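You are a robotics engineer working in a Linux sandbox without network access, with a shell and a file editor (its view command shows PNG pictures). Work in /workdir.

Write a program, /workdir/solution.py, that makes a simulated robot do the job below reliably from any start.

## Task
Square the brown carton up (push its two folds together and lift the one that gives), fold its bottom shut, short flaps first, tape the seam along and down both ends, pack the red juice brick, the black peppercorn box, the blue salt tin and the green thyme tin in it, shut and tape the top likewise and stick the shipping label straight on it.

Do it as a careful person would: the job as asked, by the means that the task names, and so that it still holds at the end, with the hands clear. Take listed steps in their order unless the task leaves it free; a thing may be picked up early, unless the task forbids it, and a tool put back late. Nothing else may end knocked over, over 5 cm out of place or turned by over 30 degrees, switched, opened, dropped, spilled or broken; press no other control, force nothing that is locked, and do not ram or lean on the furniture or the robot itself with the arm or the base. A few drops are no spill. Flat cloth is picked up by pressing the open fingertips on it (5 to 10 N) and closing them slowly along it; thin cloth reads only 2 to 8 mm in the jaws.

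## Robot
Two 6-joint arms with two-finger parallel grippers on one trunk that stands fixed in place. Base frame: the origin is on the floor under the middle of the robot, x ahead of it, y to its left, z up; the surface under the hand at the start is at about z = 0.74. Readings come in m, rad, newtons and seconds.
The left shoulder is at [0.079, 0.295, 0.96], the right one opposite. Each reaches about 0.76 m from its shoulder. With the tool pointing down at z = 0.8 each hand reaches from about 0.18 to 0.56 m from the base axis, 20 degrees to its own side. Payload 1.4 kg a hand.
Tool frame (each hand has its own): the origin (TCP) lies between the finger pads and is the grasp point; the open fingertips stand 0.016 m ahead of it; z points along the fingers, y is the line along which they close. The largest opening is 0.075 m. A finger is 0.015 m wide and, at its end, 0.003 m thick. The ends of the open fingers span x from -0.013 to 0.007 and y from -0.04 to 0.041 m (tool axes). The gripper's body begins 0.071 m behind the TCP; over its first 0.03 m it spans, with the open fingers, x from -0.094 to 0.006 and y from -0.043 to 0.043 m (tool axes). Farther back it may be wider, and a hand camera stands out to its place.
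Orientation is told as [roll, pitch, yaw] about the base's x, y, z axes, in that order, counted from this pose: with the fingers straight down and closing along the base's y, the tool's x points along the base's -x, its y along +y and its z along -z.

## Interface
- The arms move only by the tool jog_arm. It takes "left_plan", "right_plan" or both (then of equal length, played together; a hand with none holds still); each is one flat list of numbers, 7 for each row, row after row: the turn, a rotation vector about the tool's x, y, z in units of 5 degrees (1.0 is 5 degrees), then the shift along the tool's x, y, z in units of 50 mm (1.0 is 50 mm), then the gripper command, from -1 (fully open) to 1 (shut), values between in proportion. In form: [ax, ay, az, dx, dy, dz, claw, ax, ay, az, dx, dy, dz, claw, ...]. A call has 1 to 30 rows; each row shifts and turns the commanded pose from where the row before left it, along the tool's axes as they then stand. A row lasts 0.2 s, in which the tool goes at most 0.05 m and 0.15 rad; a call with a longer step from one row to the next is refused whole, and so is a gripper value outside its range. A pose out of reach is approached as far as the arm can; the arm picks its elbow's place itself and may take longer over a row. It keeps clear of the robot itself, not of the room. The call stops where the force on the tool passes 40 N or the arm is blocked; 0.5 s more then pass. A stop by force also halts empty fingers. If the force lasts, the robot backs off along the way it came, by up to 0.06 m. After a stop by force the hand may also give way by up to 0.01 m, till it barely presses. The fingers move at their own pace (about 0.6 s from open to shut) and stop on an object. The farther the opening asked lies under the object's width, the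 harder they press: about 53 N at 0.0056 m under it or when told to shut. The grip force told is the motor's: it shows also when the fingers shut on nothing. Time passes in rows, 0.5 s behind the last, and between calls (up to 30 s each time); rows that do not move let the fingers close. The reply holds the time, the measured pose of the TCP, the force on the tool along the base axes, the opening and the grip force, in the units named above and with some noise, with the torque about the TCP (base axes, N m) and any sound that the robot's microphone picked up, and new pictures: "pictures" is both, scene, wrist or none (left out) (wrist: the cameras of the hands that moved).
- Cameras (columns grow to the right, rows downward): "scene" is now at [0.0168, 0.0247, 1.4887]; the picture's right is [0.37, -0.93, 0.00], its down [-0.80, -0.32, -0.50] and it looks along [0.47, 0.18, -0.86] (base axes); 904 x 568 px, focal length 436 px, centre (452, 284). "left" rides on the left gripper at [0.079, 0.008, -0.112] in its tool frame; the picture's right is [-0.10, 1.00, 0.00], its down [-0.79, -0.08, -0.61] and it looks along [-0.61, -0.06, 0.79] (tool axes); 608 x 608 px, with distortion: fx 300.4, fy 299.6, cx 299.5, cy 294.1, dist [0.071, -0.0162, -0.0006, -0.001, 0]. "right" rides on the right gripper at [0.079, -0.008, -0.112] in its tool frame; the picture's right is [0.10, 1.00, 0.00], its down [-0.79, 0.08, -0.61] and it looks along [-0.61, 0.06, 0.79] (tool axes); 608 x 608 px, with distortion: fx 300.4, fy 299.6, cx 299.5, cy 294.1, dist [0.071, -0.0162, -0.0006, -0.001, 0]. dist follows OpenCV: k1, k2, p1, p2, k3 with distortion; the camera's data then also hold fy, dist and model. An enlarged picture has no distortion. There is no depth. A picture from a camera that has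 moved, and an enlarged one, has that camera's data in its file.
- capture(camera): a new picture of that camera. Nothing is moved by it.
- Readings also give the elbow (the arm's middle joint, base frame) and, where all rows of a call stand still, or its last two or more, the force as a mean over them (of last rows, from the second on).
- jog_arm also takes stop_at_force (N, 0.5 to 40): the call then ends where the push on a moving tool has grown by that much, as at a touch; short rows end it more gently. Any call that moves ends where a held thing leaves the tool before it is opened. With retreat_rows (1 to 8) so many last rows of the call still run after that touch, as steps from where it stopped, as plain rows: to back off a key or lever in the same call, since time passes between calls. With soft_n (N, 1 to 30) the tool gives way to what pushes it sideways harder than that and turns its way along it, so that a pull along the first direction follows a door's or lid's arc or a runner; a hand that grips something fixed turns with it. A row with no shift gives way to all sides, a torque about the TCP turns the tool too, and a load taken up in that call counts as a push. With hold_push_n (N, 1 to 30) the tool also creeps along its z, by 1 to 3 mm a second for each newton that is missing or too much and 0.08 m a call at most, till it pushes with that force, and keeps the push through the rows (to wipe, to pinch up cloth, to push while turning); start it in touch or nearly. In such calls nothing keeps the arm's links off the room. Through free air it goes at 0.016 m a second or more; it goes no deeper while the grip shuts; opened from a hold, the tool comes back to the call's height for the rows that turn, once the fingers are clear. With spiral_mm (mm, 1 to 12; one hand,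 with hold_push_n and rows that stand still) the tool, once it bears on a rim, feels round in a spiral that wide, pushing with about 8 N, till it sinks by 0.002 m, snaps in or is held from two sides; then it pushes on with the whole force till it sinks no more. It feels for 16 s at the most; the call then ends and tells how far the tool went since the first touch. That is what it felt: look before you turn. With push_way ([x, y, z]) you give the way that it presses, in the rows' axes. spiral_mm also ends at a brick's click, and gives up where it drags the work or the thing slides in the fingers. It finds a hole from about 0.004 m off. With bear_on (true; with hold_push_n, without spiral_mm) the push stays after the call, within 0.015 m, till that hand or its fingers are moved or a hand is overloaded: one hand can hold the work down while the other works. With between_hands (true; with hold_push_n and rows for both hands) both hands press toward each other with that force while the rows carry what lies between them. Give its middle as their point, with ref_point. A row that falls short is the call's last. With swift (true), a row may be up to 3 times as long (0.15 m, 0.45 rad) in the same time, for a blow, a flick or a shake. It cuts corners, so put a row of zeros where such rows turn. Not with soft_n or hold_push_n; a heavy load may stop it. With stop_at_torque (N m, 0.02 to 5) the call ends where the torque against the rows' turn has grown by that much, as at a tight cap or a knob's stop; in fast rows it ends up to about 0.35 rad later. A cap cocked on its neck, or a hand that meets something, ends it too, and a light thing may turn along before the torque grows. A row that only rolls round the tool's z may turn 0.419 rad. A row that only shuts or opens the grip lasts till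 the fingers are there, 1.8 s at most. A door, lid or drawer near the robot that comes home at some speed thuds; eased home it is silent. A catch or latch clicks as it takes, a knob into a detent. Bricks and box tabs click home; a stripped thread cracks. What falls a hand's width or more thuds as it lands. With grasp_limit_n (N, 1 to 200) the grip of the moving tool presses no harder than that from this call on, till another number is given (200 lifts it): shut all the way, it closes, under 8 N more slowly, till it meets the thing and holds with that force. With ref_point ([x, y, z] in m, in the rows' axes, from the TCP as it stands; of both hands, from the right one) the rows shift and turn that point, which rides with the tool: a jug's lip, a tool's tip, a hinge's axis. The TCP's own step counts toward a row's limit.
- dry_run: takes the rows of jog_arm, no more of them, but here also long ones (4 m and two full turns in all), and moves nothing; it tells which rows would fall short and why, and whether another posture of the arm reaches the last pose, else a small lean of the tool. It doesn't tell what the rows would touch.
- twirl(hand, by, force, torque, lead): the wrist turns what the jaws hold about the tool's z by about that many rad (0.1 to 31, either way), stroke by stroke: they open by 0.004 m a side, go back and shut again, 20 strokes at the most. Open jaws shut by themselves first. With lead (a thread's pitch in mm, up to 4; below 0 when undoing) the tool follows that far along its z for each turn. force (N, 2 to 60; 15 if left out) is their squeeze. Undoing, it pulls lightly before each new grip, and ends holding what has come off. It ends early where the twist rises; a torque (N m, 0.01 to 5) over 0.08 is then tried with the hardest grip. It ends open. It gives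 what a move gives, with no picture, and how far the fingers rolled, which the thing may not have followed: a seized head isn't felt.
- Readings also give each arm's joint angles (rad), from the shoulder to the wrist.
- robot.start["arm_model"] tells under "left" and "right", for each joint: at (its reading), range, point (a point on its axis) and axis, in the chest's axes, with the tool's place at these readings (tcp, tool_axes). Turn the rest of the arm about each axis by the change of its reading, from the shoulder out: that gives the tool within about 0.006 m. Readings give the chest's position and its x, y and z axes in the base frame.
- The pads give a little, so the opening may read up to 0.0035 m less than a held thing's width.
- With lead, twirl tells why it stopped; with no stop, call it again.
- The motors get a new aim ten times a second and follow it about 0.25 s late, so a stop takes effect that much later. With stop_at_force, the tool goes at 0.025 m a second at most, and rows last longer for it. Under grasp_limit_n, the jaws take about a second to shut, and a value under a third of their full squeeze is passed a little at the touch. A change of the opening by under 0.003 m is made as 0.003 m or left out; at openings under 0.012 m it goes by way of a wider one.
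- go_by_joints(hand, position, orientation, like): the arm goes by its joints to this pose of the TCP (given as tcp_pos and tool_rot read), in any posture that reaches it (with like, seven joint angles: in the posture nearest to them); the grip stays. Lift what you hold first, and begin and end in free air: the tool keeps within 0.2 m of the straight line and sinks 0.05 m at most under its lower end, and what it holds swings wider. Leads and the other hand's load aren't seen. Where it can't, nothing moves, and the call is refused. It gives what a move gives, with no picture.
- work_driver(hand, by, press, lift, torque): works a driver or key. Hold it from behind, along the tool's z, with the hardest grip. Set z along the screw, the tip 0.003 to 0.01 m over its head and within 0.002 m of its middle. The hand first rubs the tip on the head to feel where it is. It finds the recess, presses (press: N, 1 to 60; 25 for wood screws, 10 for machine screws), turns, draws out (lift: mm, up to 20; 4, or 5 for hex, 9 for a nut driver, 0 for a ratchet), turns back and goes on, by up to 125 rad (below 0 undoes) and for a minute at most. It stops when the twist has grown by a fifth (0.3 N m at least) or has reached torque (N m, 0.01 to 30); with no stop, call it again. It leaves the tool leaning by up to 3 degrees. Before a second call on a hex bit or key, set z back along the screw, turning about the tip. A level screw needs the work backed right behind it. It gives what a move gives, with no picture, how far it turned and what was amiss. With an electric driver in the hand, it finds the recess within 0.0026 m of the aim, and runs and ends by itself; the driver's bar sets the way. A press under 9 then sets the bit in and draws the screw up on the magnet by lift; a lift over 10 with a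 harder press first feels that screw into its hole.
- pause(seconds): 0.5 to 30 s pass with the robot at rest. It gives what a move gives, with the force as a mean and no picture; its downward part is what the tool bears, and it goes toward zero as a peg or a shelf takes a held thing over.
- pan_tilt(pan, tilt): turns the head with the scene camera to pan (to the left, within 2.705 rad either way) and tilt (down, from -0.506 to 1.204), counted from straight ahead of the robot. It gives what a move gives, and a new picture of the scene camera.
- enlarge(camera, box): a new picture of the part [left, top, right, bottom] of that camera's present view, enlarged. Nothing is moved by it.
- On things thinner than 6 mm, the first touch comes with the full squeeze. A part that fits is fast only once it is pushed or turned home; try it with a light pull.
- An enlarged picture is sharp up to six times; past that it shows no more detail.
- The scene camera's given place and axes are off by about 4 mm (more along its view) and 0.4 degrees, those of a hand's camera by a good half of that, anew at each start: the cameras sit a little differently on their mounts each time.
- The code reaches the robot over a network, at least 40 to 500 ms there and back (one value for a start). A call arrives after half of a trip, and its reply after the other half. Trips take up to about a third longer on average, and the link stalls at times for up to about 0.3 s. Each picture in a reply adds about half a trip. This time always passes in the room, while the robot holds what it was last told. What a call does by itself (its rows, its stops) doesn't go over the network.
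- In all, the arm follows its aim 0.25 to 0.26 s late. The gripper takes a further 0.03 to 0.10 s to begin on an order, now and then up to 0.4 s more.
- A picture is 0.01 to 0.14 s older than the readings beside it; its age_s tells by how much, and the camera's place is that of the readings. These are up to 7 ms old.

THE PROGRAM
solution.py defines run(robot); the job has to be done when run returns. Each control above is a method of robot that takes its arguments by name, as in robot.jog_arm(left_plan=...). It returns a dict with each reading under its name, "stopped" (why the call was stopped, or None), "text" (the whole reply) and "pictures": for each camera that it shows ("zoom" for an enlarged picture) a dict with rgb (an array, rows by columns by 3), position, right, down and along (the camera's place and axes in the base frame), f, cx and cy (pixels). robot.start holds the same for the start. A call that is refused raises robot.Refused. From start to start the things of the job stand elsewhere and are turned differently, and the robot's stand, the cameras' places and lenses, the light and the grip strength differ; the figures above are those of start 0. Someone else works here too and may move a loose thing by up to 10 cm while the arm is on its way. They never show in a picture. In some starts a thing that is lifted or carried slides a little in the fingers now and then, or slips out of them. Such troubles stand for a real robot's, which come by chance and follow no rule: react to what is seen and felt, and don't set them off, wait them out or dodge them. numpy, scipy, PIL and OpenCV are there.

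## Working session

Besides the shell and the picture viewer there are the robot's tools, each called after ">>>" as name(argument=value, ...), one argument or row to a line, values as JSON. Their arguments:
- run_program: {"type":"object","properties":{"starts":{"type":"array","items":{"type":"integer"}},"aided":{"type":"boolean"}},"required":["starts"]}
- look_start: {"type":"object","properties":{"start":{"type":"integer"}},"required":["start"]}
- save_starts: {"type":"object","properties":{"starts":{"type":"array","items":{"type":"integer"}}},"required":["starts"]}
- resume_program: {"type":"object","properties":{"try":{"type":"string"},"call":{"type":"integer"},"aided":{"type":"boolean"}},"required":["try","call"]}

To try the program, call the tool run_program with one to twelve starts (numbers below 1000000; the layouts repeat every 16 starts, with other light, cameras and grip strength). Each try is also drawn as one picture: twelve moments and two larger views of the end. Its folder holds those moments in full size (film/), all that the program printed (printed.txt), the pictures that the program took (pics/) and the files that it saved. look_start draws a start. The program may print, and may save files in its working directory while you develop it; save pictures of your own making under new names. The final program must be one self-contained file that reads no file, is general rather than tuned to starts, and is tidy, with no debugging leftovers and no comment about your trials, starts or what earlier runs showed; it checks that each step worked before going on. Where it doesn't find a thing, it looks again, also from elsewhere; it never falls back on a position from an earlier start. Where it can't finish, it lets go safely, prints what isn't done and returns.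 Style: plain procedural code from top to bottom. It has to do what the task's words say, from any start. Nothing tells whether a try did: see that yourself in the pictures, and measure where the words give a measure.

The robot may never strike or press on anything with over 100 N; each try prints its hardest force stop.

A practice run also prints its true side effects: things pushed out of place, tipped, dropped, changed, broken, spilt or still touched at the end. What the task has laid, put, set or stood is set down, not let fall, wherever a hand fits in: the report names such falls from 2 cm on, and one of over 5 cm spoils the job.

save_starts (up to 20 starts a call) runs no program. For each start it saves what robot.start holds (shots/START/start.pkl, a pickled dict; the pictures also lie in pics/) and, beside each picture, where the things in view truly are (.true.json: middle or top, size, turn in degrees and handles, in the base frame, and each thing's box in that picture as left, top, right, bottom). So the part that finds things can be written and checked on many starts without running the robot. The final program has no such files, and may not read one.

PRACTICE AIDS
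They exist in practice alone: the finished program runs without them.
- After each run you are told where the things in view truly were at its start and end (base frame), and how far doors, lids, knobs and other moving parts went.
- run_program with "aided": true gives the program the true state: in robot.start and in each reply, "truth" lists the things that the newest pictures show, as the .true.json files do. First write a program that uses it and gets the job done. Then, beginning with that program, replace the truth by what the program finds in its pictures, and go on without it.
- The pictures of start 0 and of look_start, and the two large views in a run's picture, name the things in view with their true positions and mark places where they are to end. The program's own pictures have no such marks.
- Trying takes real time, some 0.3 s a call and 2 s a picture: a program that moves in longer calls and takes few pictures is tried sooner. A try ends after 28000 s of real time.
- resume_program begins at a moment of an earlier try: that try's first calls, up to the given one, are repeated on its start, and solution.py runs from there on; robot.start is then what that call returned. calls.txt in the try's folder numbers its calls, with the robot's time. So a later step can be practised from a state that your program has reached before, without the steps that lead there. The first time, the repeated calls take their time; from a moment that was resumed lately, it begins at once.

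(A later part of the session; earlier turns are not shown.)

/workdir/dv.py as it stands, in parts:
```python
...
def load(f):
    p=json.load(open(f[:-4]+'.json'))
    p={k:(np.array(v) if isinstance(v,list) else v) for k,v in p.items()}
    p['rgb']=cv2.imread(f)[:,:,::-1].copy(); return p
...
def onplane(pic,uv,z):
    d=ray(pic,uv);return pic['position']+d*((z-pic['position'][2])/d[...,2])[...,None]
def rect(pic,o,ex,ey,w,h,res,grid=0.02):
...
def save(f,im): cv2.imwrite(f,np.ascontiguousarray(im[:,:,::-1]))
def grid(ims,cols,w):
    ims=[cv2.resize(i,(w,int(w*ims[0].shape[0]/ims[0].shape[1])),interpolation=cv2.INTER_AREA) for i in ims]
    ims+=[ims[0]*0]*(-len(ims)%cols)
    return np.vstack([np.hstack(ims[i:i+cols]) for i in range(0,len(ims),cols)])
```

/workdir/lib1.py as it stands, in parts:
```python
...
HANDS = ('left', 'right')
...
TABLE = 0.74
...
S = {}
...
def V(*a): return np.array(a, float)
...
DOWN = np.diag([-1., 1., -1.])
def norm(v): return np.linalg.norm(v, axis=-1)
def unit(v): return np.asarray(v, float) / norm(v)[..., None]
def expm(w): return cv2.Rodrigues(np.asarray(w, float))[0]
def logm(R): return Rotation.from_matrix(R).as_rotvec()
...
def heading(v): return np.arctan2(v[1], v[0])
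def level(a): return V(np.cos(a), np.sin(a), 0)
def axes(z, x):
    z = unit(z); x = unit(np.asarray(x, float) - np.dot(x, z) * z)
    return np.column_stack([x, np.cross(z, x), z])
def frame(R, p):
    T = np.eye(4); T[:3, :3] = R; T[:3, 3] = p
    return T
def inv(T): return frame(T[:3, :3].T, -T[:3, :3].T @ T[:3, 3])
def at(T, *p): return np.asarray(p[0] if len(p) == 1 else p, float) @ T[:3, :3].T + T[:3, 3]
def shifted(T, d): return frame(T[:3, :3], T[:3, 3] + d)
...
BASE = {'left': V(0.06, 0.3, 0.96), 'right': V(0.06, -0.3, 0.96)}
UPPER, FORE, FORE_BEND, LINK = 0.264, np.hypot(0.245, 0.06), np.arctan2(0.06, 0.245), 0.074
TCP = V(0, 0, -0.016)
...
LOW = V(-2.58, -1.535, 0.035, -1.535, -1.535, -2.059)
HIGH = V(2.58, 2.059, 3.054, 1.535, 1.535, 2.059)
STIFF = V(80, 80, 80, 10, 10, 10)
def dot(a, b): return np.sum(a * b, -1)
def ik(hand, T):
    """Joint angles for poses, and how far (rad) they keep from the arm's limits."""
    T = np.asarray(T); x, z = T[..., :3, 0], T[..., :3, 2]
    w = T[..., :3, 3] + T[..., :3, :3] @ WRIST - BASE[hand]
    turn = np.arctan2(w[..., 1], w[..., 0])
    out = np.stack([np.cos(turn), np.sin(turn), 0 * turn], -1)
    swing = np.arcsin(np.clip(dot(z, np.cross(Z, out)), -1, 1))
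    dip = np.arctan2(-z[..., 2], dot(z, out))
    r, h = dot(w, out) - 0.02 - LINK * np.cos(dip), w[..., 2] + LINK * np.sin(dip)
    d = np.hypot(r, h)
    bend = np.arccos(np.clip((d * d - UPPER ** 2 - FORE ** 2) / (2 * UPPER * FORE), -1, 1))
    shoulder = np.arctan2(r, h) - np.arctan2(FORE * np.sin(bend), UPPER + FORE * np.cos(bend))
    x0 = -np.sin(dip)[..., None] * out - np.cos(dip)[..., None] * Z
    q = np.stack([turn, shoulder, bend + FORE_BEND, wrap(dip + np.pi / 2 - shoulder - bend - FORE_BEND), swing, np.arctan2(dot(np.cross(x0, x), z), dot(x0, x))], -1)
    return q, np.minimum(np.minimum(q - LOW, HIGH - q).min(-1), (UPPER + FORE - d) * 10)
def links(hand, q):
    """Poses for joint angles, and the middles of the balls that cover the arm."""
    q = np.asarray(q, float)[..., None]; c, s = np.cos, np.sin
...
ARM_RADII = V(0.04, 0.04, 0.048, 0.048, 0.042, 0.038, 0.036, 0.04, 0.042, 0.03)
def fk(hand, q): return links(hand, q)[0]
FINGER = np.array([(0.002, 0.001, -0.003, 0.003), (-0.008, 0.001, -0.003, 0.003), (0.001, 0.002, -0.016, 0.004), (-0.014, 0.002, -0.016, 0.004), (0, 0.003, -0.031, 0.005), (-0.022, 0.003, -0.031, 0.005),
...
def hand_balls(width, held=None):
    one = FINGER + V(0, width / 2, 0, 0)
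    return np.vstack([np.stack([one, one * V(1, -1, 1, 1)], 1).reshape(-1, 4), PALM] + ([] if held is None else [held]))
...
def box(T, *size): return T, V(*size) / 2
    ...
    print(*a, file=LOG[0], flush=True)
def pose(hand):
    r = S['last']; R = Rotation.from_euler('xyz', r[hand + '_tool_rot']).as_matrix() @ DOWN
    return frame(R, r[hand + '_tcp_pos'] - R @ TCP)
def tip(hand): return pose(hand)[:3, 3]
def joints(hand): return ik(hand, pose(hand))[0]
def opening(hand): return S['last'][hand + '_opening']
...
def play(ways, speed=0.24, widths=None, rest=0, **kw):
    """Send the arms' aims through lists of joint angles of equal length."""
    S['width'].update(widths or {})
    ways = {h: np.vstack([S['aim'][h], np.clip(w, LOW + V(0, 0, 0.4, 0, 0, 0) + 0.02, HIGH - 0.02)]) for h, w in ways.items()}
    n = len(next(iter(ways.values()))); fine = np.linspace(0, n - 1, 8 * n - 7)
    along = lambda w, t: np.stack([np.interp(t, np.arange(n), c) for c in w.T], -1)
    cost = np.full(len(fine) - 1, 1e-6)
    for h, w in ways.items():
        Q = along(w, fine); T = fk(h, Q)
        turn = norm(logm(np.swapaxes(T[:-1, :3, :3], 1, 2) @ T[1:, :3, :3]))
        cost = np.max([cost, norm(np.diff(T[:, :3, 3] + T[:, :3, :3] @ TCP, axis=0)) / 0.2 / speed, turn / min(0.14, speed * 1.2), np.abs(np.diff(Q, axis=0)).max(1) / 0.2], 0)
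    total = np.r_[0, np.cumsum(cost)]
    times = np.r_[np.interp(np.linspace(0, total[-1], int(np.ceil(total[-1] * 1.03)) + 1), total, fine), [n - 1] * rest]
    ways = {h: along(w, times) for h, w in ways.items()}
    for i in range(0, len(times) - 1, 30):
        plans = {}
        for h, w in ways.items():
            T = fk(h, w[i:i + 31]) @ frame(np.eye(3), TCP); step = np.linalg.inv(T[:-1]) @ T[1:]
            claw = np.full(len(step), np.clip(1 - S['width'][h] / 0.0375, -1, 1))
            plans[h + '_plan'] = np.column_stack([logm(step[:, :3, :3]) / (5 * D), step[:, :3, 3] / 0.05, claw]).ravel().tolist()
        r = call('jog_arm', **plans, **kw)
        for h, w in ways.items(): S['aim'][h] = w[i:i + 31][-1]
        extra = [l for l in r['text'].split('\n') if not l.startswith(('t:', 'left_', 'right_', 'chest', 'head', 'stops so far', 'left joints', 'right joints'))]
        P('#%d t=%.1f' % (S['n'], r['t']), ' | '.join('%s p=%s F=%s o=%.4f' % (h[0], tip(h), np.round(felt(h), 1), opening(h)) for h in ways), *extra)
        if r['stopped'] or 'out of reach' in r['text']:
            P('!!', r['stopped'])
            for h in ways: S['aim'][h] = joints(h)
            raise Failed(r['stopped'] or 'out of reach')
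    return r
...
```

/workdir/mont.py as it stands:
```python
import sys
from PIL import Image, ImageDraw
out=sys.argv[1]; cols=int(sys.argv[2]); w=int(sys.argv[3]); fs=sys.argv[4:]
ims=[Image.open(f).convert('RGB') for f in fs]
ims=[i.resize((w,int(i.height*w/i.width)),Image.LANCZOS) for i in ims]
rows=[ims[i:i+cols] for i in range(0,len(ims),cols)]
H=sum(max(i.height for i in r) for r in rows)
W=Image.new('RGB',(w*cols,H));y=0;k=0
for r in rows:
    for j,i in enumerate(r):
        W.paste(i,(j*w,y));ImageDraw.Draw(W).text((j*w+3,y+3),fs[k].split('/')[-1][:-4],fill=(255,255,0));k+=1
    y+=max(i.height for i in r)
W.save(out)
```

View /workdir/v/a.png

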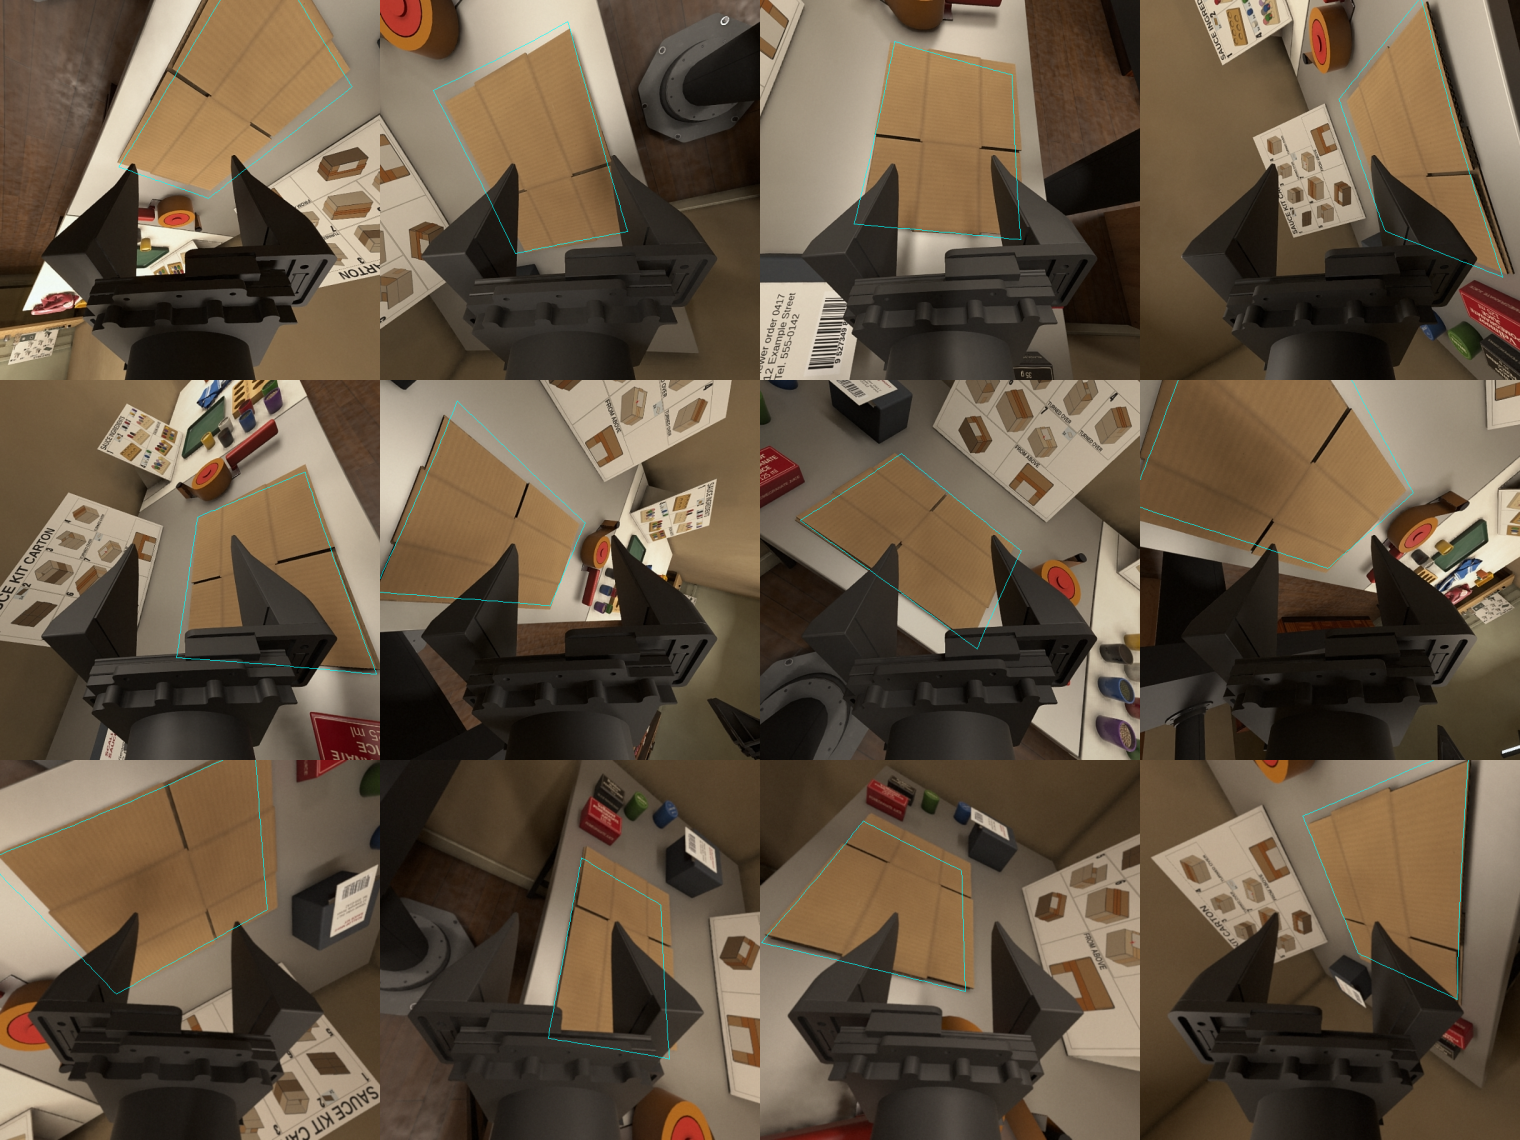

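View /workdir/v/b.png

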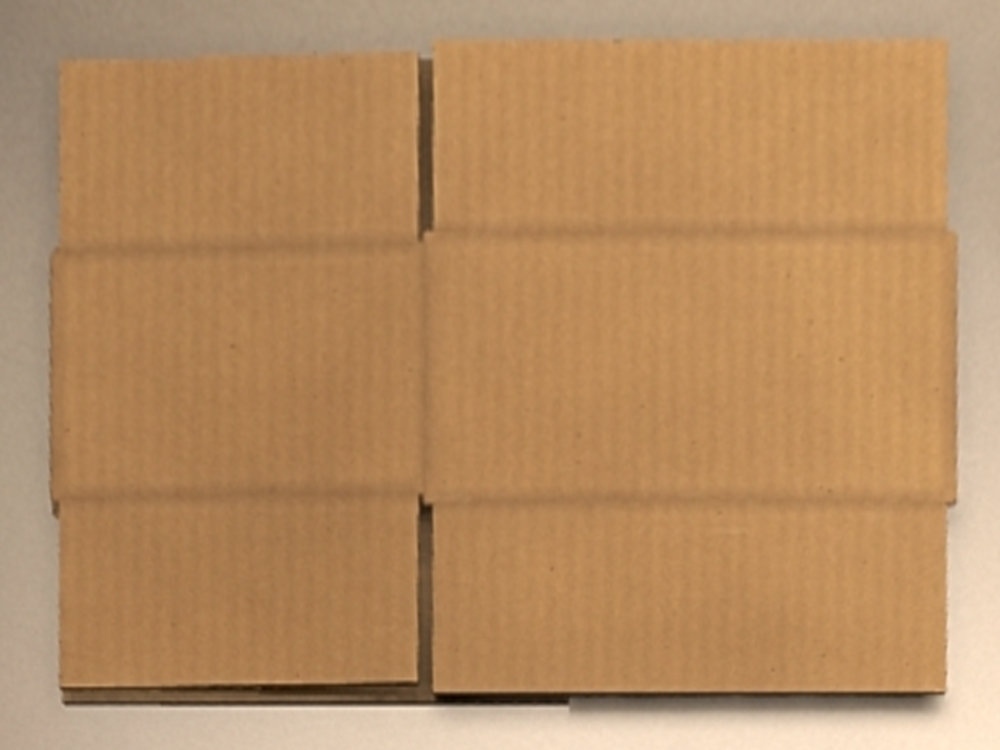

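```bash
cd /workdir; cat > see1.py <<'E'
# ---- seeing
LENGTH, WIDTH, HEIGHT, FLAP, BOARD = 0.21, 0.15, 0.106, 0.0755, 0.0035
CORNERS = np.array(list(itertools.product((-1, 1), repeat=3)), float)
def panels(K, skew=np.pi / 2, flaps=np.zeros((2, 4))):
    """The carton's boards as boxes: 4 walls (front, left, back, right), their bottom flaps, their top flaps."""
    d = V(-np.cos(skew), np.sin(skew), 0) * WIDTH / 2
    ring = [-X * LENGTH / 2 - d, X * LENGTH / 2 - d, X * LENGTH / 2 + d, -X * LENGTH / 2 + d]
    walls, lids = [], [[], []]
    for i in range(4):
        p, q = ring[i], ring[(i + 1) % 4]; u = unit(q - p); out = np.cross(u, Z); mid = (p + q + out * BOARD) / 2; h = HEIGHT / 2 - 0.004 * (i % 2)
        walls.append(box(K @ frame(axes(out, u), mid), norm(q - p), 2 * h, BOARD))
        for end, up in enumerate((-Z, Z)):
            v = np.cos(flaps[end][i]) * up - np.sin(flaps[end][i]) * out
            lids[end].append(box(K @ frame(axes(np.cross(u, v), u), mid + up * h + v * FLAP / 2), norm(q - p) - 0.006, FLAP, BOARD))
    return walls + lids[0] + lids[1]
def picture(p):
    """A picture freed of distortion, with its camera's frame and matrix."""
    M = np.array([[p['f'], 0, p['cx']], [0, p.get('fy', p['f']), p['cy']], [0, 0, 1]]); rgb = np.asarray(p['rgb'], np.uint8)
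    if 'dist' in p: rgb = cv2.undistort(rgb, M, np.array(p['dist'], float))
    R = Rotation.from_matrix(np.column_stack([p['right'], p['down'], p['along']])).as_matrix()
    return {'rgb': rgb.astype(np.float32), 'T': frame(R, p['position']), 'M': M, 'hidden': np.zeros(rgb.shape[:2], np.uint8)}
def pixel(pic, P, T=None):
    p = at(inv(pic['T'] if T is None else T), P) @ pic['M'].T
    return p[..., :2] / np.maximum(p[..., 2:], 1e-3)
def sight(pic, uv):
    uv = np.asarray(uv, float)
    return np.concatenate([uv, np.ones(uv.shape[:-1] + (1,))], -1) @ np.linalg.inv(pic['M']).T @ pic['T'][:3, :3].T
def on_level(pic, uv, z):
    d = sight(pic, uv); o = pic['T'][:3, 3]
    return o + d * ((z - o[2]) / d[..., 2])[..., None]
def sample(image, uv, border=0):
    uv = np.asarray(uv, np.float32); flat = uv.reshape(len(uv), -1, 2)
    return cv2.remap(image, flat[..., 0], flat[..., 1], cv2.INTER_LINEAR, borderValue=border).reshape(uv.shape[:-1] + image.shape[2:])
def paint(pic, boxes):
    mask = np.zeros(pic['hidden'].shape, np.uint8)
    for T, half in boxes: cv2.fillConvexPoly(mask, cv2.convexHull(np.clip(pixel(pic, at(T, CORNERS * half)) * 8, -1e5, 1e5).astype(np.int32)), 1, shift=3)
    return mask
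def brown(pic):
    if 'brown' not in pic:
        c = cv2.GaussianBlur(pic['rgb'], (0, 0), 0.8)
        pic['brown'] = (c[..., 0] - c[..., 2]) / (c.sum(-1) + 30)
    return pic['brown']
def outline(pic, boxes, step=5):
    """Points on the boxes' common outline: whose they are, where on it, and the outward direction in the picture."""
    whose, local, normal, uv = [], [], [], []
    for k, (T, half) in enumerate(boxes):
        c = pixel(pic, at(T, CORNERS * half)); ring = cv2.convexHull(c.astype(np.float32), returnPoints=False)[:, 0]
        for i, j in zip(ring, np.roll(ring, -1)):
            n = min(int(norm(c[j] - c[i]) / step), 150)
            if n < 2: continue
            p = (CORNERS[i] + (CORNERS[j] - CORNERS[i]) * ((np.arange(n) + 0.5) / n)[:, None]) * half
            whose += [k] * n; local.append(p); uv.append(pixel(pic, at(T, p))); normal += [unit((c[j] - c[i])[::-1] * (1, -1))] * n
    whose, local, normal, uv = np.array(whose), np.vstack(local), np.array(normal), np.vstack(uv)
    mask = paint(pic, boxes).astype(np.float32)
    free = (sample(mask, uv + 2 * normal) + sample(mask, uv + 6 * normal) < 0.3) & (sample(mask, uv - 4 * normal) > 0.5)
    return whose[free], local[free], normal[free], uv[free]
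def edges(pic, image, uv, normal, reach):
    """Where, along each normal, the image steps down; and whether it does."""
    w = max(2, reach // 4); t = np.arange(-reach - w, reach + w + 1.0)
    lines = uv[:, None] + t[:, None] * normal[:, None]
    run = np.cumsum(sample(image, lines), 1)
    fall = (2 * run[:, w:-w] - run[:, :-2 * w] - run[:, 2 * w:]) / w
    i = (fall * np.exp(-0.3 * (t[w:-w] / reach) ** 2))[:, 1:-1].argmax(1) + 1; k = np.arange(len(uv))
    a, b, c = fall[k, i - 1], fall[k, i], fall[k, i + 1]
    off = t[w + i] + 0.5 + np.clip(0.5 * (a - c) / np.minimum(a - 2 * b + c, -1e-6), -1, 1)
    return off, b, sample(pic['hidden'].astype(np.float32), lines, 1).max(1) < 0.5
def solve(misfit, x, spread, scale, times=4):
    """Robust least squares with a pull toward zero; spread is each unknown's likely size."""
    for _ in range(times):
        r = misfit(x); J = np.column_stack([misfit(x + 1e-3 * s * e) - r for s, e in zip(spread, np.eye(len(x)))]) / 1e-3
        w = 1 / (1 + (r / scale) ** 2) ** 2 / scale ** 2
        H = J.T @ (J * w[:, None]) + np.eye(len(x))
        x = x - spread * np.linalg.solve(H, J.T @ (w * r) + x / spread)
    return x, H
def fit_outline(pics, shape, x, spread, reaches=(24, 12, 6, 4), camera=lambda x, pic: pic['T']):
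    """Fit the unknowns x so that the outline of the boxes shape(x) lies on the edges of the brown in the pictures."""
    for reach in reaches:
        seen, boxes, count = [], shape(x), 0
        for pic in pics:
            view = dict(pic, T=camera(x, pic)); whose, local, normal, uv = outline(view, boxes)
            if not len(uv): continue
            off, fall, clear = edges(view, brown(pic), uv, normal, reach); ok = clear & (fall > 0.035); count += clear.sum()
            seen.append((pic, whose[ok], local[ok], normal[ok], dot(uv[ok], normal[ok]) + off[ok]))
        def misfit(x):
            T = np.array([b[0] for b in shape(x)])
            return np.concatenate([dot(pixel(pic, (T[k, :3, :3] @ p[..., None])[..., 0] + T[k, :3, 3], camera(x, pic)), n) - goal for pic, k, p, n, goal in seen])
        x, H = solve(misfit, x, spread, reach / 2.5)
    return x, (np.abs(misfit(x)) < 1.5).sum() / max(count, 1), H, misfit(x)
def flat_frame(x, y, turn, skew=2 * D):
    """The frame of the carton lying on its front wall, from that wall's middle and the heading of its top."""
    R = np.column_stack([level(turn + np.pi / 2), Z, level(turn)])
    return frame(R, V(x, y, TABLE + BOARD) + R @ V(-np.cos(skew), np.sin(skew), 0) * WIDTH / 2)
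E
cat > t4.py <<'E'
exec(open('dv.py').read());exec(open('see1.py').read())
res={}
for run in ('018_start6','018_start27','018_start21'):
    data,mount,C,keys=pickle.load(open('runs/%s/cal.pkl'%run,'rb'))
    B=panels(flat_frame(*C[:2,3],heading(C[:3,0])),2*D)
    hid={}
    for h in HANDS:
        m=np.percentile([picture(d[1])['rgb'].max(-1) for d in data if d[0]==h],80,axis=0)
        k=(m<75).astype(np.uint8);k[:230]=0;hid[h]=cv2.dilate(cv2.morphologyEx(k,cv2.MORPH_CLOSE,np.ones((9,9))),np.ones((7,7)))
        hid[h][:8]=1;hid[h][-8:]=1;hid[h][:,:8]=1;hid[h][:,-8:]=1
    ims=[];out=[]
    for h,p,T,j,q in data:
        pic=picture(p);pic['hidden']=hid[h]
        cam=lambda x,pic:pic['T']@frame(expm(x[:3]),x[3:])
        x,good,H,r=fit_outline([pic],lambda x:B,np.zeros(6),V(.1,.1,.1,.02,.02,.02),(40,30,20,12,6,4,3),cam)
        sd=np.sqrt(np.diag(np.linalg.inv(H)))*V(.1,.1,.1,.02,.02,.02)
        Tt=cam(x,pic)@inv(mount[h]);E=inv(T)@Tt
        if run=='018_start6': print(h[0],np.round(np.delete(j,2),2),'%.2f %d %.2f'%(good,len(r),np.median(abs(r))),np.round(logm(E[:3,:3])/D,1),np.round(E[:3,3]*1000,1),'sd %.2f %.1f'%(sd[:3].max()/D,sd[3:].max()*1000))
        out.append((h,np.delete(j,2),T,Tt,good,H,x,pic['T']))
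        im=pic['rgb'].astype(np.uint8);im[hid[h]>0]//=2
        for u in outline(dict(pic,T=cam(x,pic)),B)[3]: cv2.circle(im,tuple(int(a) for a in u),1,(0,255,255),-1)
        ims.append(im)
    res[run]=(out,mount)
    if run=='018_start6': save('v/a.png',grid(ims[::3][:12],4,380))
pickle.dump(res,open('v/cal.pkl','wb'))
E
time python t4.py
```

```text
l [ 0.7   0.36  1.5   1.03  1.63 -0.16] 0.98 195 0.19 [-1.4 -2.6  1.6] [-7.7 -1.4 -0.6] sd 0.26 2.1
l [0.18 0.76 1.35 1.16 1.08 0.43] 0.99 172 0.13 [ 0.2 -3.   3.7] [-1.1  2.8  6.1] sd 0.22 1.5
l [0.61 0.79 0.72 1.43 1.59 0.82] 0.98 230 0.15 [ 1.5 -2.1  1.9] [ 2.2 -2.9 -0.2] sd 0.18 1.7
l [0.5  0.41 1.54 0.97 1.28 1.83] 0.98 157 0.17 [2.4 0.1 2.8] [ 7.   4.1 -0.4] sd 0.33 2.6
l [-0.    0.32  1.83  0.78  0.84  1.21] 1.00 216 0.17 [ 1.6 -1.4  3.8] [1.9 7.1 1.2] sd 0.24 1.7
l [-0.09  0.82  1.62  1.03  0.26  1.53] 0.99 172 0.16 [ 0.4 -0.8  5. ] [-5.  13.4  4.4] sd 0.25 1.7
l [-0.09  1.07  0.94  1.39  0.59  1.63] 1.00 184 0.14 [ 1.6 -0.5  5. ] [-3.5 10.9  5.8] sd 0.23 1.6
l [0.85 0.77 1.33 0.6  2.02 1.92] 0.69 193 0.45 [ 2.1 -0.2  0.9] [ 7.5  1.9 -2.5] sd 0.17 1.1
l [ 0.56  0.44  2.17 -0.29  1.5   1.89] 0.99 216 0.14 [2.4 0.2 2.4] [ 7.9  2.5 -6.1] sd 0.17 1.3
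l [ 0.84 -0.06  2.63 -0.53  1.81  1.66] 0.98 171 0.15 [ 2.5 -0.6  1.8] [ 9.5 -3.1 -6.8] sd 0.36 3.1
l [ 0.19 -0.25  2.67 -0.    1.15  1.59] 1.00 178 0.19 [ 2.6 -0.7  3.1] [ 6.6  2.5 -4.6] sd 0.25 1.9
l [ 0.57 -0.13  2.11  0.58  1.52  0.82] 1.00 217 0.28 [ 1.8 -2.4  2.1] [-0.3 -1.6 -3.3] sd 0.22 2.1
l [-0.1   0.55  2.06 -0.25  0.28  1.86] 0.99 176 0.13 [ 0.8 -0.2  4.6] [ 6.4 11.4  1.3] sd 0.25 1.9
l [-0.01  0.36  2.66 -1.18  0.44  1.9 ] 1.00 178 0.17 [ 1.4 -0.2  4.5] [10.6  4.4 -3.1] sd 0.24 2.1
l [ 0.37  0.15  2.74 -1.    1.34 -1.7 ] 0.93 129 0.15 [-2.6  0.7  2.2] [ -2.7  17.3 -10.4] sd 0.23 1.5
l [ 0.22  0.06  2.13  0.13  1.2  -1.94] 0.95 178 0.24 [-2.1  1.5  2.9] [-5.5 14.1 -7.2] sd 0.29 2.4
l [ 0.83  0.2   2.25  0.13  2.01 -1.18] 0.95 192 0.13 [-2.6 -0.5  0.9] [-7.6  9.2 -8.2] sd 0.21 1.5
l [ 1.    0.63  2.14 -0.37  2.52 -1.89] 1.00 136 0.17 [-1.4  1.  -0.2] [  1.6   9.3 -10.2] sd 0.29 2.3
l [ 1.18  0.64  1.57  0.88  2.66 -1.11] 1.00 149 0.17 [-1.3  0.1 -0.5] [-4.9  7.  -8.1] sd 0.25 2.0
l [ 1.03  1.26  0.79  1.32  2.76 -0.86] 0.98 119 0.09 [-1.6 -0.3 -1.3] [-5.1  2.4 -8.7] sd 0.44 3.3
l [ 0.53  1.01  0.73  1.14  1.79 -1.41] 0.96 166 0.24 [-3.8  1.3  1.2] [-8.6  4.3 -7.5] sd 0.36 2.4
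l [ 0.31  0.64  1.23  1.04  1.14 -1.91] 0.94 218 0.16 [-2.2  1.9  3.3] [-6.6  9.5 -0.2] sd 0.21 1.4
r [0.35 0.16 1.91 0.72 1.27 0.33] 0.95 178 0.23 [ 3.  -0.1  0.2] [-3.7 -5.5  3.9] sd 0.21 1.6
r [0.78 0.48 1.25 1.23 1.59 0.14] 0.98 200 0.32 [ 3.1  0.6 -0. ] [-3.2 -5.9  1.3] sd 0.29 2.5
r [0.43 0.9  0.79 1.27 1.21 0.9 ] 0.95 231 0.16 [ 3.3 -1.6  0.4] [-4.5 -1.   5. ] sd 0.17 1.4
r [0.43 0.66 1.37 0.65 0.92 1.34] 0.98 186 0.14 [ 2.6 -2.9  1.1] [-9.5 -2.4  8.5] sd 0.22 1.8
r [ 0.49  0.59  2.03 -0.3   0.97  1.11] 0.98 196 0.16 [ 2.8 -2.1  1. ] [-7.2 -7.2  6.7] sd 0.11 0.6
r [ 0.22  0.14  2.59 -0.14  0.6   1.73] 1.00 119 0.21 [ 1.3 -3.1  1.2] [-10.5   2.5   5.9] sd 0.44 3.9
r [-0.06  0.51  2.18  0.32  0.29  0.98] 0.97 67 0.20 [ 2.2 -1.6  1.5] [-12.4  -4.2  10.2] sd 0.66 5.1
r [-0.13  0.7   1.52  0.99  0.6   0.39] 0.98 183 0.25 [ 2.9 -0.3  0.8] [-4.9 -2.6  7.9] sd 0.20 1.4
r [-0.14  1.22  0.97  1.25  0.23  0.9 ] 0.98 187 0.23 [ 2.4 -2.2  1. ] [-9.2 -3.2 10.1] sd 0.18 1.2
r [0.96 0.93 0.84 1.28 2.1  1.58] 0.96 218 0.15 [ 1.1 -3.5 -0.9] [-5.9 -0.5  5.1] sd 0.16 1.0
r [ 1.16  0.51  1.82  0.93  2.55 -0.09] 0.99 131 0.27 [ 3.   0.1 -0.5] [-4.7 -7.   1.9] sd 1.53 11.9
r [ 0.85  0.1   2.21  0.13  2.18 -0.47] 0.99 226 0.39 [ 2.7  0.6 -1. ] [2.6 4.  5.3] sd 0.39 3.3
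r [ 1.07  0.7   1.99 -0.39  2.6  -1.03] 0.98 138 0.16 [ 1.2  1.7 -1.2] [ 1.4 -0.2  1. ] sd 0.27 1.8
r [ 0.62  0.47  2.15 -0.28  1.84 -1.92] 0.84 229 0.22 [-1.4  2.  -0.8] [-3.8  6.2  0.8] sd 0.76 4.5
r [ 0.8   0.1   2.67 -0.79  2.14 -1.91] 1.00 158 0.24 [-1.7  0.9 -0.9] [0.3 5.6 3.7] sd 0.28 2.4
r [ 0.1   0.12  2.52 -0.6   0.84 -1.93] 0.97 171 0.26 [-2.   1.1  1.3] [1.3 8.3 6.2] sd 0.17 1.5
r [ 0.35  0.34  1.83  0.55  1.12 -1.77] 0.98 197 0.27 [-1.6  2.3  0.3] [2.5 5.7 2.8] sd 0.21 1.1
r [ 1.02  0.64  1.35  1.    2.08 -1.87] 0.99 237 0.15 [-1.6  2.  -0.7] [ 2.5  2.2 -0.7] sd 0.17 1.3
r [ 1.14  1.13  0.68  1.23  2.62 -1.87] 1.00 146 0.19 [-1.   2.  -1.1] [ 2.4  0.4 -0.5] sd 0.42 3.1
r [ 0.39  0.89  0.83  1.32  1.18 -1.15] 0.98 173 0.23 [0.1 3.  0.7] [3.7 1.4 2.3] sd 0.30 1.8
r [ 0.76 -0.06  2.27  0.22  1.62  1.71] 0.98 189 0.27 [ 1.4 -3.1 -0.4] [-9.  -1.6  6. ] sd 0.29 2.5
r [ 0.16  0.56  2.52 -1.25  0.65  1.82] 0.99 160 0.21 [ 0.6 -2.6  1.5] [-9.3 -0.5  8.8] sd 0.15 1.1
real	0m10.818s
user	0m11.045s
sys	0m0.696s
```

```bash
cd /workdir; cat > t5.py <<'E'
exec(open('dv.py').read());exec(open('see1.py').read())
from scipy.optimize import least_squares
res=pickle.load(open('v/cal.pkl','rb'))
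MASS=[(2,1.0),(7,0.8)]
def gravity(h,q):
    def U(q):
        T,b=links(h,q);return 9.81*(0.9*b[...,0,2]+0.5*b[...,2,2]+0.6*b[...,5,2]+0.4*b[...,7,2]+0.35*b[...,8,2]+0.7*(T[...,2,3]+T[...,2,:3]@V(-0.03,0,-0.12)))
    return np.stack([-(U(q+1e-4*e)-U(q))/1e-4 for e in np.eye(6)],-1)
def model(h,q,p,terms):
    dq=0*q;i=0;g=gravity(h,q);Bs=np.eye(4);M=np.eye(4)
    for t in terms:
        a=p[i:i+6];i+=6
        if t=='off': dq=dq+a
        if t=='gain': dq=dq+a*(q-V(0,.5,1.8,.3,0,0))
        if t=='sin': dq=dq+a*np.sin(q)
        if t=='cos': dq=dq+a*np.cos(q)
        if t=='sag': dq=dq+a*g/STIFF*10
        if t=='lash': dq=dq+a*np.tanh(g/V(.3,.3,.3,.05,.05,.03))
        if t=='base': Bs=frame(np.eye(3),BASE[h])@frame(expm(a[:3]),a[3:]*.2)@frame(np.eye(3),-BASE[h])
        if t=='cam': M=frame(expm(a[:3]*.1),a[3:]*.05)
    return Bs@fk(h,q+dq),M
if __name__=='__main__':
  for terms in (['off'],['off','cam'],['off','sag','cam'],['off','lash','cam'],['off','gain','cam'],['off','base','cam'],['off','sag','gain','cam'],['off','sag','base','cam'],['off','sag','lash','gain','base','cam']):
    print(terms)
    for run,(out,mount) in res.items():
        for h in HANDS:
            o=[a for a in out if a[0]==h and a[4]>0.9];q=ik(h,np.array([a[2] for a in o]))[0]
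            Ls=[np.linalg.cholesky(a[5]).T/V(.1,.1,.1,.02,.02,.02) for a in o]
            def errs(p):
                T,M=model(h,q,p,terms);Tc=T@mount[h]@M
                E=[inv(a[7])@t for a,t in zip(o,Tc)]
                return np.array([np.r_[logm(e[:3,:3]),e[:3,3]]-a[6] for a,e in zip(o,E)])
            f=lambda p:np.r_[np.concatenate([L@e for L,e in zip(Ls,errs(p))])/3,p/0.04]
            s=least_squares(f,np.zeros(6*len(terms)),loss='soft_l1');e=errs(s.x)
            print('  ',run[9:],h[0],'chi %.1f rot %.2f pos %.1f'%(np.sqrt(np.mean(s.fun**2)),np.median(norm(e[:,:3]))/D,np.median(norm(e[:,3:]))*1000),*( [np.round(a/D,1) for a in s.x.reshape(-1,6)] if len(terms) in(3,6) and terms[1]=='sag' else []))
E
time python t5.py
```

```text
['off']
   6 l chi 5.0 rot 0.71 pos 7.6
   6 r chi 4.8 rot 0.69 pos 4.3
   27 l chi 3.1 rot 0.54 pos 4.2
   27 r chi 5.4 rot 0.72 pos 6.3
   21 l chi 4.9 rot 0.99 pos 6.0
   21 r chi 4.0 rot 0.65 pos 5.7
['off', 'cam']
   6 l chi 3.3 rot 0.83 pos 5.7
   6 r chi 2.8 rot 0.56 pos 3.3
   27 l chi 2.6 rot 0.74 pos 4.4
   27 r chi 2.8 rot 0.54 pos 3.5
   21 l chi 2.9 rot 1.09 pos 7.2
   21 r chi 2.0 rot 0.72 pos 4.5
['off', 'sag', 'cam']
   6 l chi 2.0 rot 0.84 pos 5.0 [-0.8 -2.1  1.  -3.   0.5  1.4] [0.  1.2 0.8 0.2 0.4 1.6] [-0.8  0.3 -0.3  4.5  0.6 -3.3]
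   6 r chi 2.2 rot 0.47 pos 2.3 [ 0.4 -0.1 -0.4  1.1 -2.7  0.4] [ 0.   0.3 -0.6  1.1  0.3  0.3] [-3.1 -1.8 -1.8  1.5 -1.1  6.2]
   27 l chi 2.1 rot 0.68 pos 3.6 [ 1.2  0.7 -0.4  1.2 -1.1  1.5] [ 0.  -0.3  0.2  0.4  0.2 -3.2] [ 0.6  2.1  2.4 -1.1 -1.7  2.9]
   27 r chi 2.0 rot 0.63 pos 3.6 [-0.9 -0.2  0.2  1.1 -0.2  3.5] [-0.   0.2 -0.7  1.   1.3 -1.3] [ 6.5 -1.4 -1.4  1.8  6.8  3.8]
   21 l chi 1.8 rot 0.84 pos 6.0 [ 0.  -1.3  0.8 -2.5 -1.8 -1.4] [-0.   1.1  0.5  0.3  1.5  1.7] [ 1.1 -0.8 -0.4 -1.2  0.4 -6.9]
   21 r chi 1.2 rot 0.52 pos 3.4 [-0.1 -1.6  0.6 -2.   0.6  2. ] [-0.   1.2  0.8  0.9  1.3 -0.2] [ 1.5  2.1  1.3  1.1  0.1 -2.7]
['off', 'lash', 'cam']
   6 l chi 3.3 rot 0.86 pos 5.3
   6 r chi 2.6 rot 0.52 pos 3.1
   27 l chi 2.4 rot 0.63 pos 4.3
   27 r chi 2.8 rot 0.50 pos 3.4
   21 l chi 2.5 rot 1.10 pos 7.1
   21 r chi 1.7 rot 0.71 pos 4.3
['off', 'gain', 'cam']
   6 l chi 1.9 rot 0.76 pos 4.8
   6 r chi 2.3 rot 0.44 pos 3.2
   27 l chi 1.5 rot 0.53 pos 2.6
   27 r chi 2.3 rot 0.46 pos 3.2
   21 l chi 1.7 rot 0.83 pos 5.6
   21 r chi 1.6 rot 0.70 pos 4.3
['off', 'base', 'cam']
   6 l chi 1.7 rot 0.45 pos 1.9
   6 r chi 1.8 rot 0.37 pos 2.3
   27 l chi 1.4 rot 0.49 pos 2.7
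   27 r chi 1.7 rot 0.33 pos 3.0
   21 l chi 1.3 rot 0.38 pos 2.4
   21 r chi 1.2 rot 0.37 pos 2.6
['off', 'sag', 'gain', 'cam']
   6 l chi 1.8 rot 0.74 pos 4.1
   6 r chi 2.0 rot 0.44 pos 2.2
   27 l chi 1.1 rot 0.51 pos 2.8
   27 r chi 1.7 rot 0.58 pos 3.6
   21 l chi 1.5 rot 0.79 pos 5.6
   21 r chi 1.1 rot 0.53 pos 3.7
['off', 'sag', 'base', 'cam']
   6 l chi 1.2 rot 0.30 pos 1.3
   6 r chi 1.3 rot 0.30 pos 1.9
   27 l chi 1.2 rot 0.39 pos 2.1
   27 r chi 1.2 rot 0.31 pos 2.3
   21 l chi 1.1 rot 0.28 pos 1.6
   21 r chi 0.8 rot 0.28 pos 2.0
['off', 'sag', 'lash', 'gain', 'base', 'cam']
   6 l chi 0.9 rot 0.29 pos 1.7 [-0.1 -0.1  0.2 -3.6  0.4  2. ] [ 0.   1.2 -1.   0.8 -0.6  0.1] [-0.  -0.1  0.2  0.2 -0.1  0.1] [-0.3 -0.8  0.   0.2 -0.6  0. ] [-0.1 -0.6 -0.1 -4.  -0.5  0.7] [ 0.7  2.2  0.9  3.7 -1.2  2.1]
   6 r chi 1.1 rot 0.29 pos 1.7 [ 0.4  0.6  0.3 -0.  -2.5  0.7] [-0.   0.3 -1.6  1.9  0.8  0.4] [ 0.   0.6  0.3  0.2  0.3 -0. ] [-0.1  0.1  0.1  0.7  0.1 -0. ] [ 0.2 -1.2  0.4  1.4  0.5 -0.2] [-4.5 -0.9 -1.   1.2  0.   1.3]
   27 l chi 0.9 rot 0.34 pos 1.7 [ 0.2 -0.8  0.   1.6 -1.1  1.2] [ 0.   2.4 -0.3  0.2  1.2  0.8] [-0.  -0.8  0.   0.1  0.  -0.1] [-0.5 -1.8  0.  -0.1  0.2  0. ] [-0.3 -0.6  0.2  1.5 -0.1 -1.1] [ 0.1  1.2  1.4 -0.8  0.3 -1.8]
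   27 r chi 1.2 rot 0.33 pos 1.9 [-0.   0.4  0.2  0.6 -0.1  4.2] [-0.   0.2 -0.2  1.1  2.3  0.2] [ 0.   0.4  0.2  0.  -0.  -0. ] [-0.   0.   0.1  0.2  0.1  0. ] [ 0.4 -0.9 -0.   1.8 -1.1  0.2] [3.2 1.  0.7 0.8 5.6 1.2]
   21 l chi 0.9 rot 0.33 pos 1.9 [ 0.2 -0.1  0.1 -3.  -1.7 -1. ] [-0.   0.7 -0.6  1.  -0.2  1.8] [ 0.  -0.1  0.1 -0.   0.2 -0.1] [-0.  -0.2  0.1  0.4 -0.2 -0.1] [ 0.1 -0.3  0.2 -3.2  0.9  0.1] [ 2.3 -0.8 -0.5 -0.7 -1.2 -1.9]
   21 r chi 0.6 rot 0.27 pos 1.6 [-0.  -0.1 -0.  -1.8  0.6  2. ] [ 0.   0.2  0.2  0.5  1.1 -0.1] [-0.  -0.  -0.   0.1  0.1 -0.1] [-0.2  0.  -0.2 -0.2  0.2 -0. ] [-0.2 -0.4 -0.  -1.8 -0.4  0.1] [ 2.6  2.   1.1  1.4 -0.3 -0.1]
real	1m0.088s
user	1m0.133s
sys	0m0.067s
```

```bash
cd /workdir; python - <<'E'
s=open('lib1.py').read()
s=s.replace('def ik(hand, T):\n    """Joint angles for poses, and how far (rad) they keep from the arm\'s limits."""','def ideal_joints(hand, T):')
s=s.replace("    return q, np.minimum(np.minimum(q - LOW, HIGH - q).min(-1), (UPPER + FORE - d) * 10)\ndef links(hand, q):\n    \"\"\"Poses for joint angles, and the middles of the balls that cover the arm.\"\"\"","    return q, d\ndef ideal_links(hand, q):")
s=s.replace("def fk(hand, q): return links(hand, q)[0]",'''def nudge(x): return frame(expm(x[:3]), x[3:])
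def slack(q, fix):
    """How far the joints truly stand from their readings: a fixed part and the sag under the arm's weight."""
    a = q[..., 1] + q[..., 2]; b = a + q[..., 3]
    wrist = 1.1 * np.sin(b); elbow = wrist + 4.4 * np.sin(a - FORE_BEND)
    load = np.stack([0 * a, elbow + 7.8 * np.sin(q[..., 1]), elbow, wrist, 0.43 * np.cos(b) * np.sin(q[..., 4]), 0 * a], -1)
    return fix[:6] + (SAG + fix[6:12]) * load / STIFF
def seat(hand, fix): return shifted(nudge(fix[12:18]), BASE[hand] - expm(fix[12:15]) @ BASE[hand])
def links(hand, q, fix=None):
    """True poses for joint readings, and the middles of the balls that cover the arm."""
    fix = S['fix'][hand] if fix is None else fix; q = np.asarray(q, float)
    T, arm = ideal_links(hand, q + slack(q, fix)); B = seat(hand, fix)
    return B @ T, at(B, arm)
def fk(hand, q): return links(hand, q)[0]
def ik(hand, T):
    """Joint readings for true poses, and how far (rad) they keep from the arm's limits."""
    q, d = ideal_joints(hand, inv(seat(hand, S['fix'][hand])) @ np.asarray(T)); q = q - slack(q - slack(q, S['fix'][hand]), S['fix'][hand])
    return q, np.minimum(np.minimum(q - LOW, HIGH - q).min(-1), (UPPER + FORE - d) * 10)''')
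s=s.replace("def dot(a, b)","SAG = 0.12\nS['fix'] = {h: np.zeros(24) for h in HANDS}\ndef dot(a, b)")
s=s.replace('''def pose(hand):
    r = S['last']; R = Rotation.from_euler('xyz', r[hand + '_tool_rot']).as_matrix() @ DOWN
    return frame(R, r[hand + '_tcp_pos'] - R @ TCP)''','''def reading(hand):
    r = S['last']; R = Rotation.from_euler('xyz', r[hand + '_tool_rot']).as_matrix() @ DOWN
    return frame(R, r[hand + '_tcp_pos'] - R @ TCP)
def pose(hand): return fk(hand, joints(hand))''')
s=s.replace("def joints(hand): return ik(hand, pose(hand))[0]","def joints(hand): return ideal_joints(hand, reading(hand))[0]")
s=s.replace("T = fk(h, w[i:i + 31]) @ frame(np.eye(3), TCP)","T = ideal_links(h, w[i:i + 31])[0] @ frame(np.eye(3), TCP)")
open('lib2.py','w').write(s)
E
sed -i 's/lib1.py/lib2.py/' dv.py
cat >> see1.py <<'E'
def hide(pic, P, r):
    """Mark what these balls hide."""
    p = at(inv(pic['T']), P); ring = np.stack([np.cos(np.arange(12) * 30 * D), np.sin(np.arange(12) * 30 * D)], -1)
    for c, radius in zip(p, r):
        if c[2] < 0.3 * norm(c) or norm(c) < 1.05 * radius: continue
        rim = (c + ring @ axes(c, Y)[:, :2].T * radius / np.sqrt(1 - radius ** 2 / dot(c, c))) @ pic['M'].T
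        if rim[:, 2].min() > 0.002: cv2.fillConvexPoly(pic['hidden'], (rim[:, :2] / rim[:, 2:]).astype(np.int32), 1)
ARM_SPREAD = np.r_[V(1, 1, 1, 2.5, 2.5, 2.5) * D, [0.07] * 6, [0.6 * D] * 3, [0.006] * 3, [0.25 * D] * 3, [0.002] * 3]
E
cat > t6.py <<'E'
exec(open('dv.py').read());exec(open('see1.py').read())
import time
for run in ('018_start6','018_start27','018_start21'):
    data,mount,C,keys=pickle.load(open('runs/%s/cal.pkl'%run,'rb'))
    B=panels(flat_frame(*C[:2,3],heading(C[:3,0])),2*D)
    for h in HANDS:
        pics=[]
        for hh,p,T,j,q in data:
            if hh!=h: continue
            pic=picture(p);pic['q']=ideal_joints(h,T)[0];b=hand_balls(0.075)[:24];hide(pic,at(T,b[:,:3]),b[:,3]+0.003);pic['hidden'][420:]=1
            pic['hidden'][:6]=1;pic['hidden'][:,:6]=1;pic['hidden'][:,-6:]=1;pics.append(pic)
        cam=lambda x,pic:links(h,pic['q'],x)[0]@mount[h]@nudge(x[18:])
        t=time.time();x,good,H,r=fit_outline(pics,lambda x:B,np.zeros(24),ARM_SPREAD,(40,24,12,6,4),cam)
        print(run,h,'%.2f %.2f %.0fs'%(good,np.median(abs(r)),time.time()-t),np.round(x[:6]/D,1),np.round(x[7:11]+SAG,2),np.round(x[12:15]/D,1),np.round(x[15:18]*1e3),np.round(x[18:21]/D,1),np.round(x[21:]*1e3,1))
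        Q=np.array([p['q'] for p in pics]);T0=links(h,Q,x)[0]
        for sub in (pics[::2],pics[1::2],pics[::3]):
            y=fit_outline(sub,lambda x:B,np.zeros(24),ARM_SPREAD,(40,24,12,6,4),cam)[0];T1=links(h,Q,y)[0]
            d=norm(T1[:,:3,3]-T0[:,:3,3])*1e3;a=norm(logm(np.swapaxes(T0[:,:3,:3],1,2)@T1[:,:3,:3]))/D
            print('     %d: %.1f %.1f mm  %.2f %.2f deg'%(len(sub),np.median(d),d.max(),np.median(a),a.max()),end='')
        print()
im=pics[3]['rgb'].astype(np.uint8);im[pics[3]['hidden']>0,1]=120;save('v/a.png',im)
E
time python t6.py
```

```text
018_start6 left 0.83 0.53 3s [-0.  -0.7  0.3 -3.   0.5  2.1] [0.13 0.08 0.11 0.19] [-0.2 -0.6 -0. ] [-10.  -4.  -1.] [ 0.1  0.1 -0. ] [3.9 0.3 0.7]
     11: 1.9 2.7 mm  0.21 0.40 deg     11: 1.2 1.8 mm  0.10 0.24 deg     8: 1.1 2.2 mm  0.23 0.32 deg
018_start6 right 0.77 0.66 3s [ 0.4  0.7 -0.4  1.6 -2.5  0.6] [ 0.11 -0.02  0.18  0.31] [ 0.3 -1.6  0.2] [ 4.  3. -5.] [-0.4 -0.  -0. ] [0.5 1.  1.7]
     11: 1.9 3.0 mm  0.17 0.44 deg     11: 2.6 3.2 mm  0.29 0.55 deg     8: 2.6 4.8 mm  0.35 0.73 deg
018_start27 left 0.81 0.60 3s [ 0.4 -0.9  1.2  1.  -1.2  1.2] [0.15 0.07 0.09 0.23] [-0.4 -0.7  0.2] [ 9. -1. -4.] [0.2 0.  0. ] [ 0.2  1.5 -0.6]
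     11: 1.1 1.8 mm  0.13 0.28 deg     11: 2.9 4.9 mm  0.20 0.48 deg     8: 2.2 3.3 mm  0.30 0.73 deg
018_start27 right 0.84 0.56 3s [ 0.   0.7  0.   0.9 -0.2  4.2] [0.04 0.11 0.15 0.28] [ 0.3 -0.8  0. ] [ 6. -4.  1.] [0.2 0.1 0. ] [1.2 5.1 1.6]
     11: 1.4 2.0 mm  0.27 0.40 deg     11: 0.7 1.3 mm  0.11 0.25 deg     8: 1.1 1.9 mm  0.21 0.32 deg
018_start21 left 0.87 0.50 3s [ 0.3  0.3 -0.4 -2.6 -1.6 -1.1] [0.06 0.08 0.14 0.3 ] [-0.1 -0.5  0.1] [-12.   5.   1.] [ 0.2 -0.1 -0. ] [-0.8 -1.8  0.3]
     11: 1.1 1.7 mm  0.19 0.34 deg     11: 2.7 4.3 mm  0.29 0.72 deg     8: 2.0 3.0 mm  0.24 0.42 deg
018_start21 right 0.92 0.44 3s [-0.1 -0.4  0.2 -1.9  0.6  1.9] [0.09 0.04 0.13 0.19] [-0.2 -0.5 -0. ] [-6. -1.  0.] [0.2 0.2 0.2] [ 1.  -0.4  0.6]
     11: 0.5 0.9 mm  0.05 0.13 deg     11: 0.5 1.1 mm  0.10 0.16 deg     8: 1.9 2.5 mm  0.38 0.58 deg
real	0m39.368s
user	1m2.316s
sys	0m0.555s
```

```bash
cd /workdir; ls runs/018_start6/pics | head -14; cat runs/018_start6/pics/004_scene.json; echo; cat runs/018_start6/pics/005_zoom.json; echo; cat runs/005_start5/pics/004_right.json; echo; cat runs/005_start5/pics/005_zoom.json; python -c "
import cv2;print(cv2.imread('runs/018_start6/pics/005_zoom.png').shape,cv2.imread('runs/005_start5/pics/005_zoom.png').shape)"; sed -n 1,8p runs/018_start6/calls.txt; grep -h -i 'label\b' runs/004_start5/log.txt | head -3; ls runs/005_start5/pics | tail -8
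```

```text
000_left.json
000_left.png
000_right.json
000_right.png
000_scene.json
000_scene.png
003_scene.json
003_scene.png
004_scene.json
004_scene.png
005_zoom.json
005_zoom.png
007_left.json
007_left.png
{"position": [0.0243, 0.0, 1.4917], "right": [0.0011, -1.0, 0.0], "down": [-0.8418, -0.0009, -0.5398], "along": [0.5398, 0.0006, -0.8418], "f": 412.8, "cx": 452.0, "cy": 284.0, "age_s": 0.02}
{"position": [0.0243, 0.0, 1.4917], "right": [0.0011, -1.0, 0.0], "down": [-0.8418, -0.0009, -0.5398], "along": [0.5398, 0.0006, -0.8418], "f": 781.6, "cx": 474.7, "cy": 284.0, "age_s": 0.04}
{"position": [0.5326, -0.3313, 0.9519], "right": [0.9129, -0.4078, 0.0163], "down": [-0.3664, -0.8012, 0.4731], "along": [-0.1799, -0.4378, -0.8809], "f": 300.4, "cx": 299.5, "cy": 294.1, "fy": 299.6, "dist": [0.071, -0.0162, -0.0006, -0.001, 0], "model": "radial", "age_s": 0.049}
{"position": [0.5325, -0.3314, 0.9514], "right": [0.9132, -0.4073, 0.015], "down": [-0.3654, -0.8015, 0.4734], "along": [-0.1808, -0.4378, -0.8807], "f": 1153.1, "cx": 298.0, "cy": 897.9, "age_s": 0.039}(568, 904, 3) (608, 608, 3)
1 1.9 s jog_arm
2 4.9 s jog_arm
3 6.3 s pan_tilt
4 6.6 s capture
5 6.9 s enlarge
6 10.4 s jog_arm
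7 10.7 s capture
8 13.5 s jog_arm
030_left.json
030_left.png
031_zoom.json
031_zoom.png
034_left.json
034_left.png
035_zoom.json
035_zoom.png
```

```bash
cd /workdir; python mont.py v/a.png 3 500 runs/005_start5/pics/027_left.png runs/005_start5/pics/028_zoom.png runs/005_start5/pics/030_left.png runs/005_start5/pics/031_zoom.png runs/005_start5/pics/034_left.png runs/005_start5/pics/035_zoom.png
```

```text
(no output)
```

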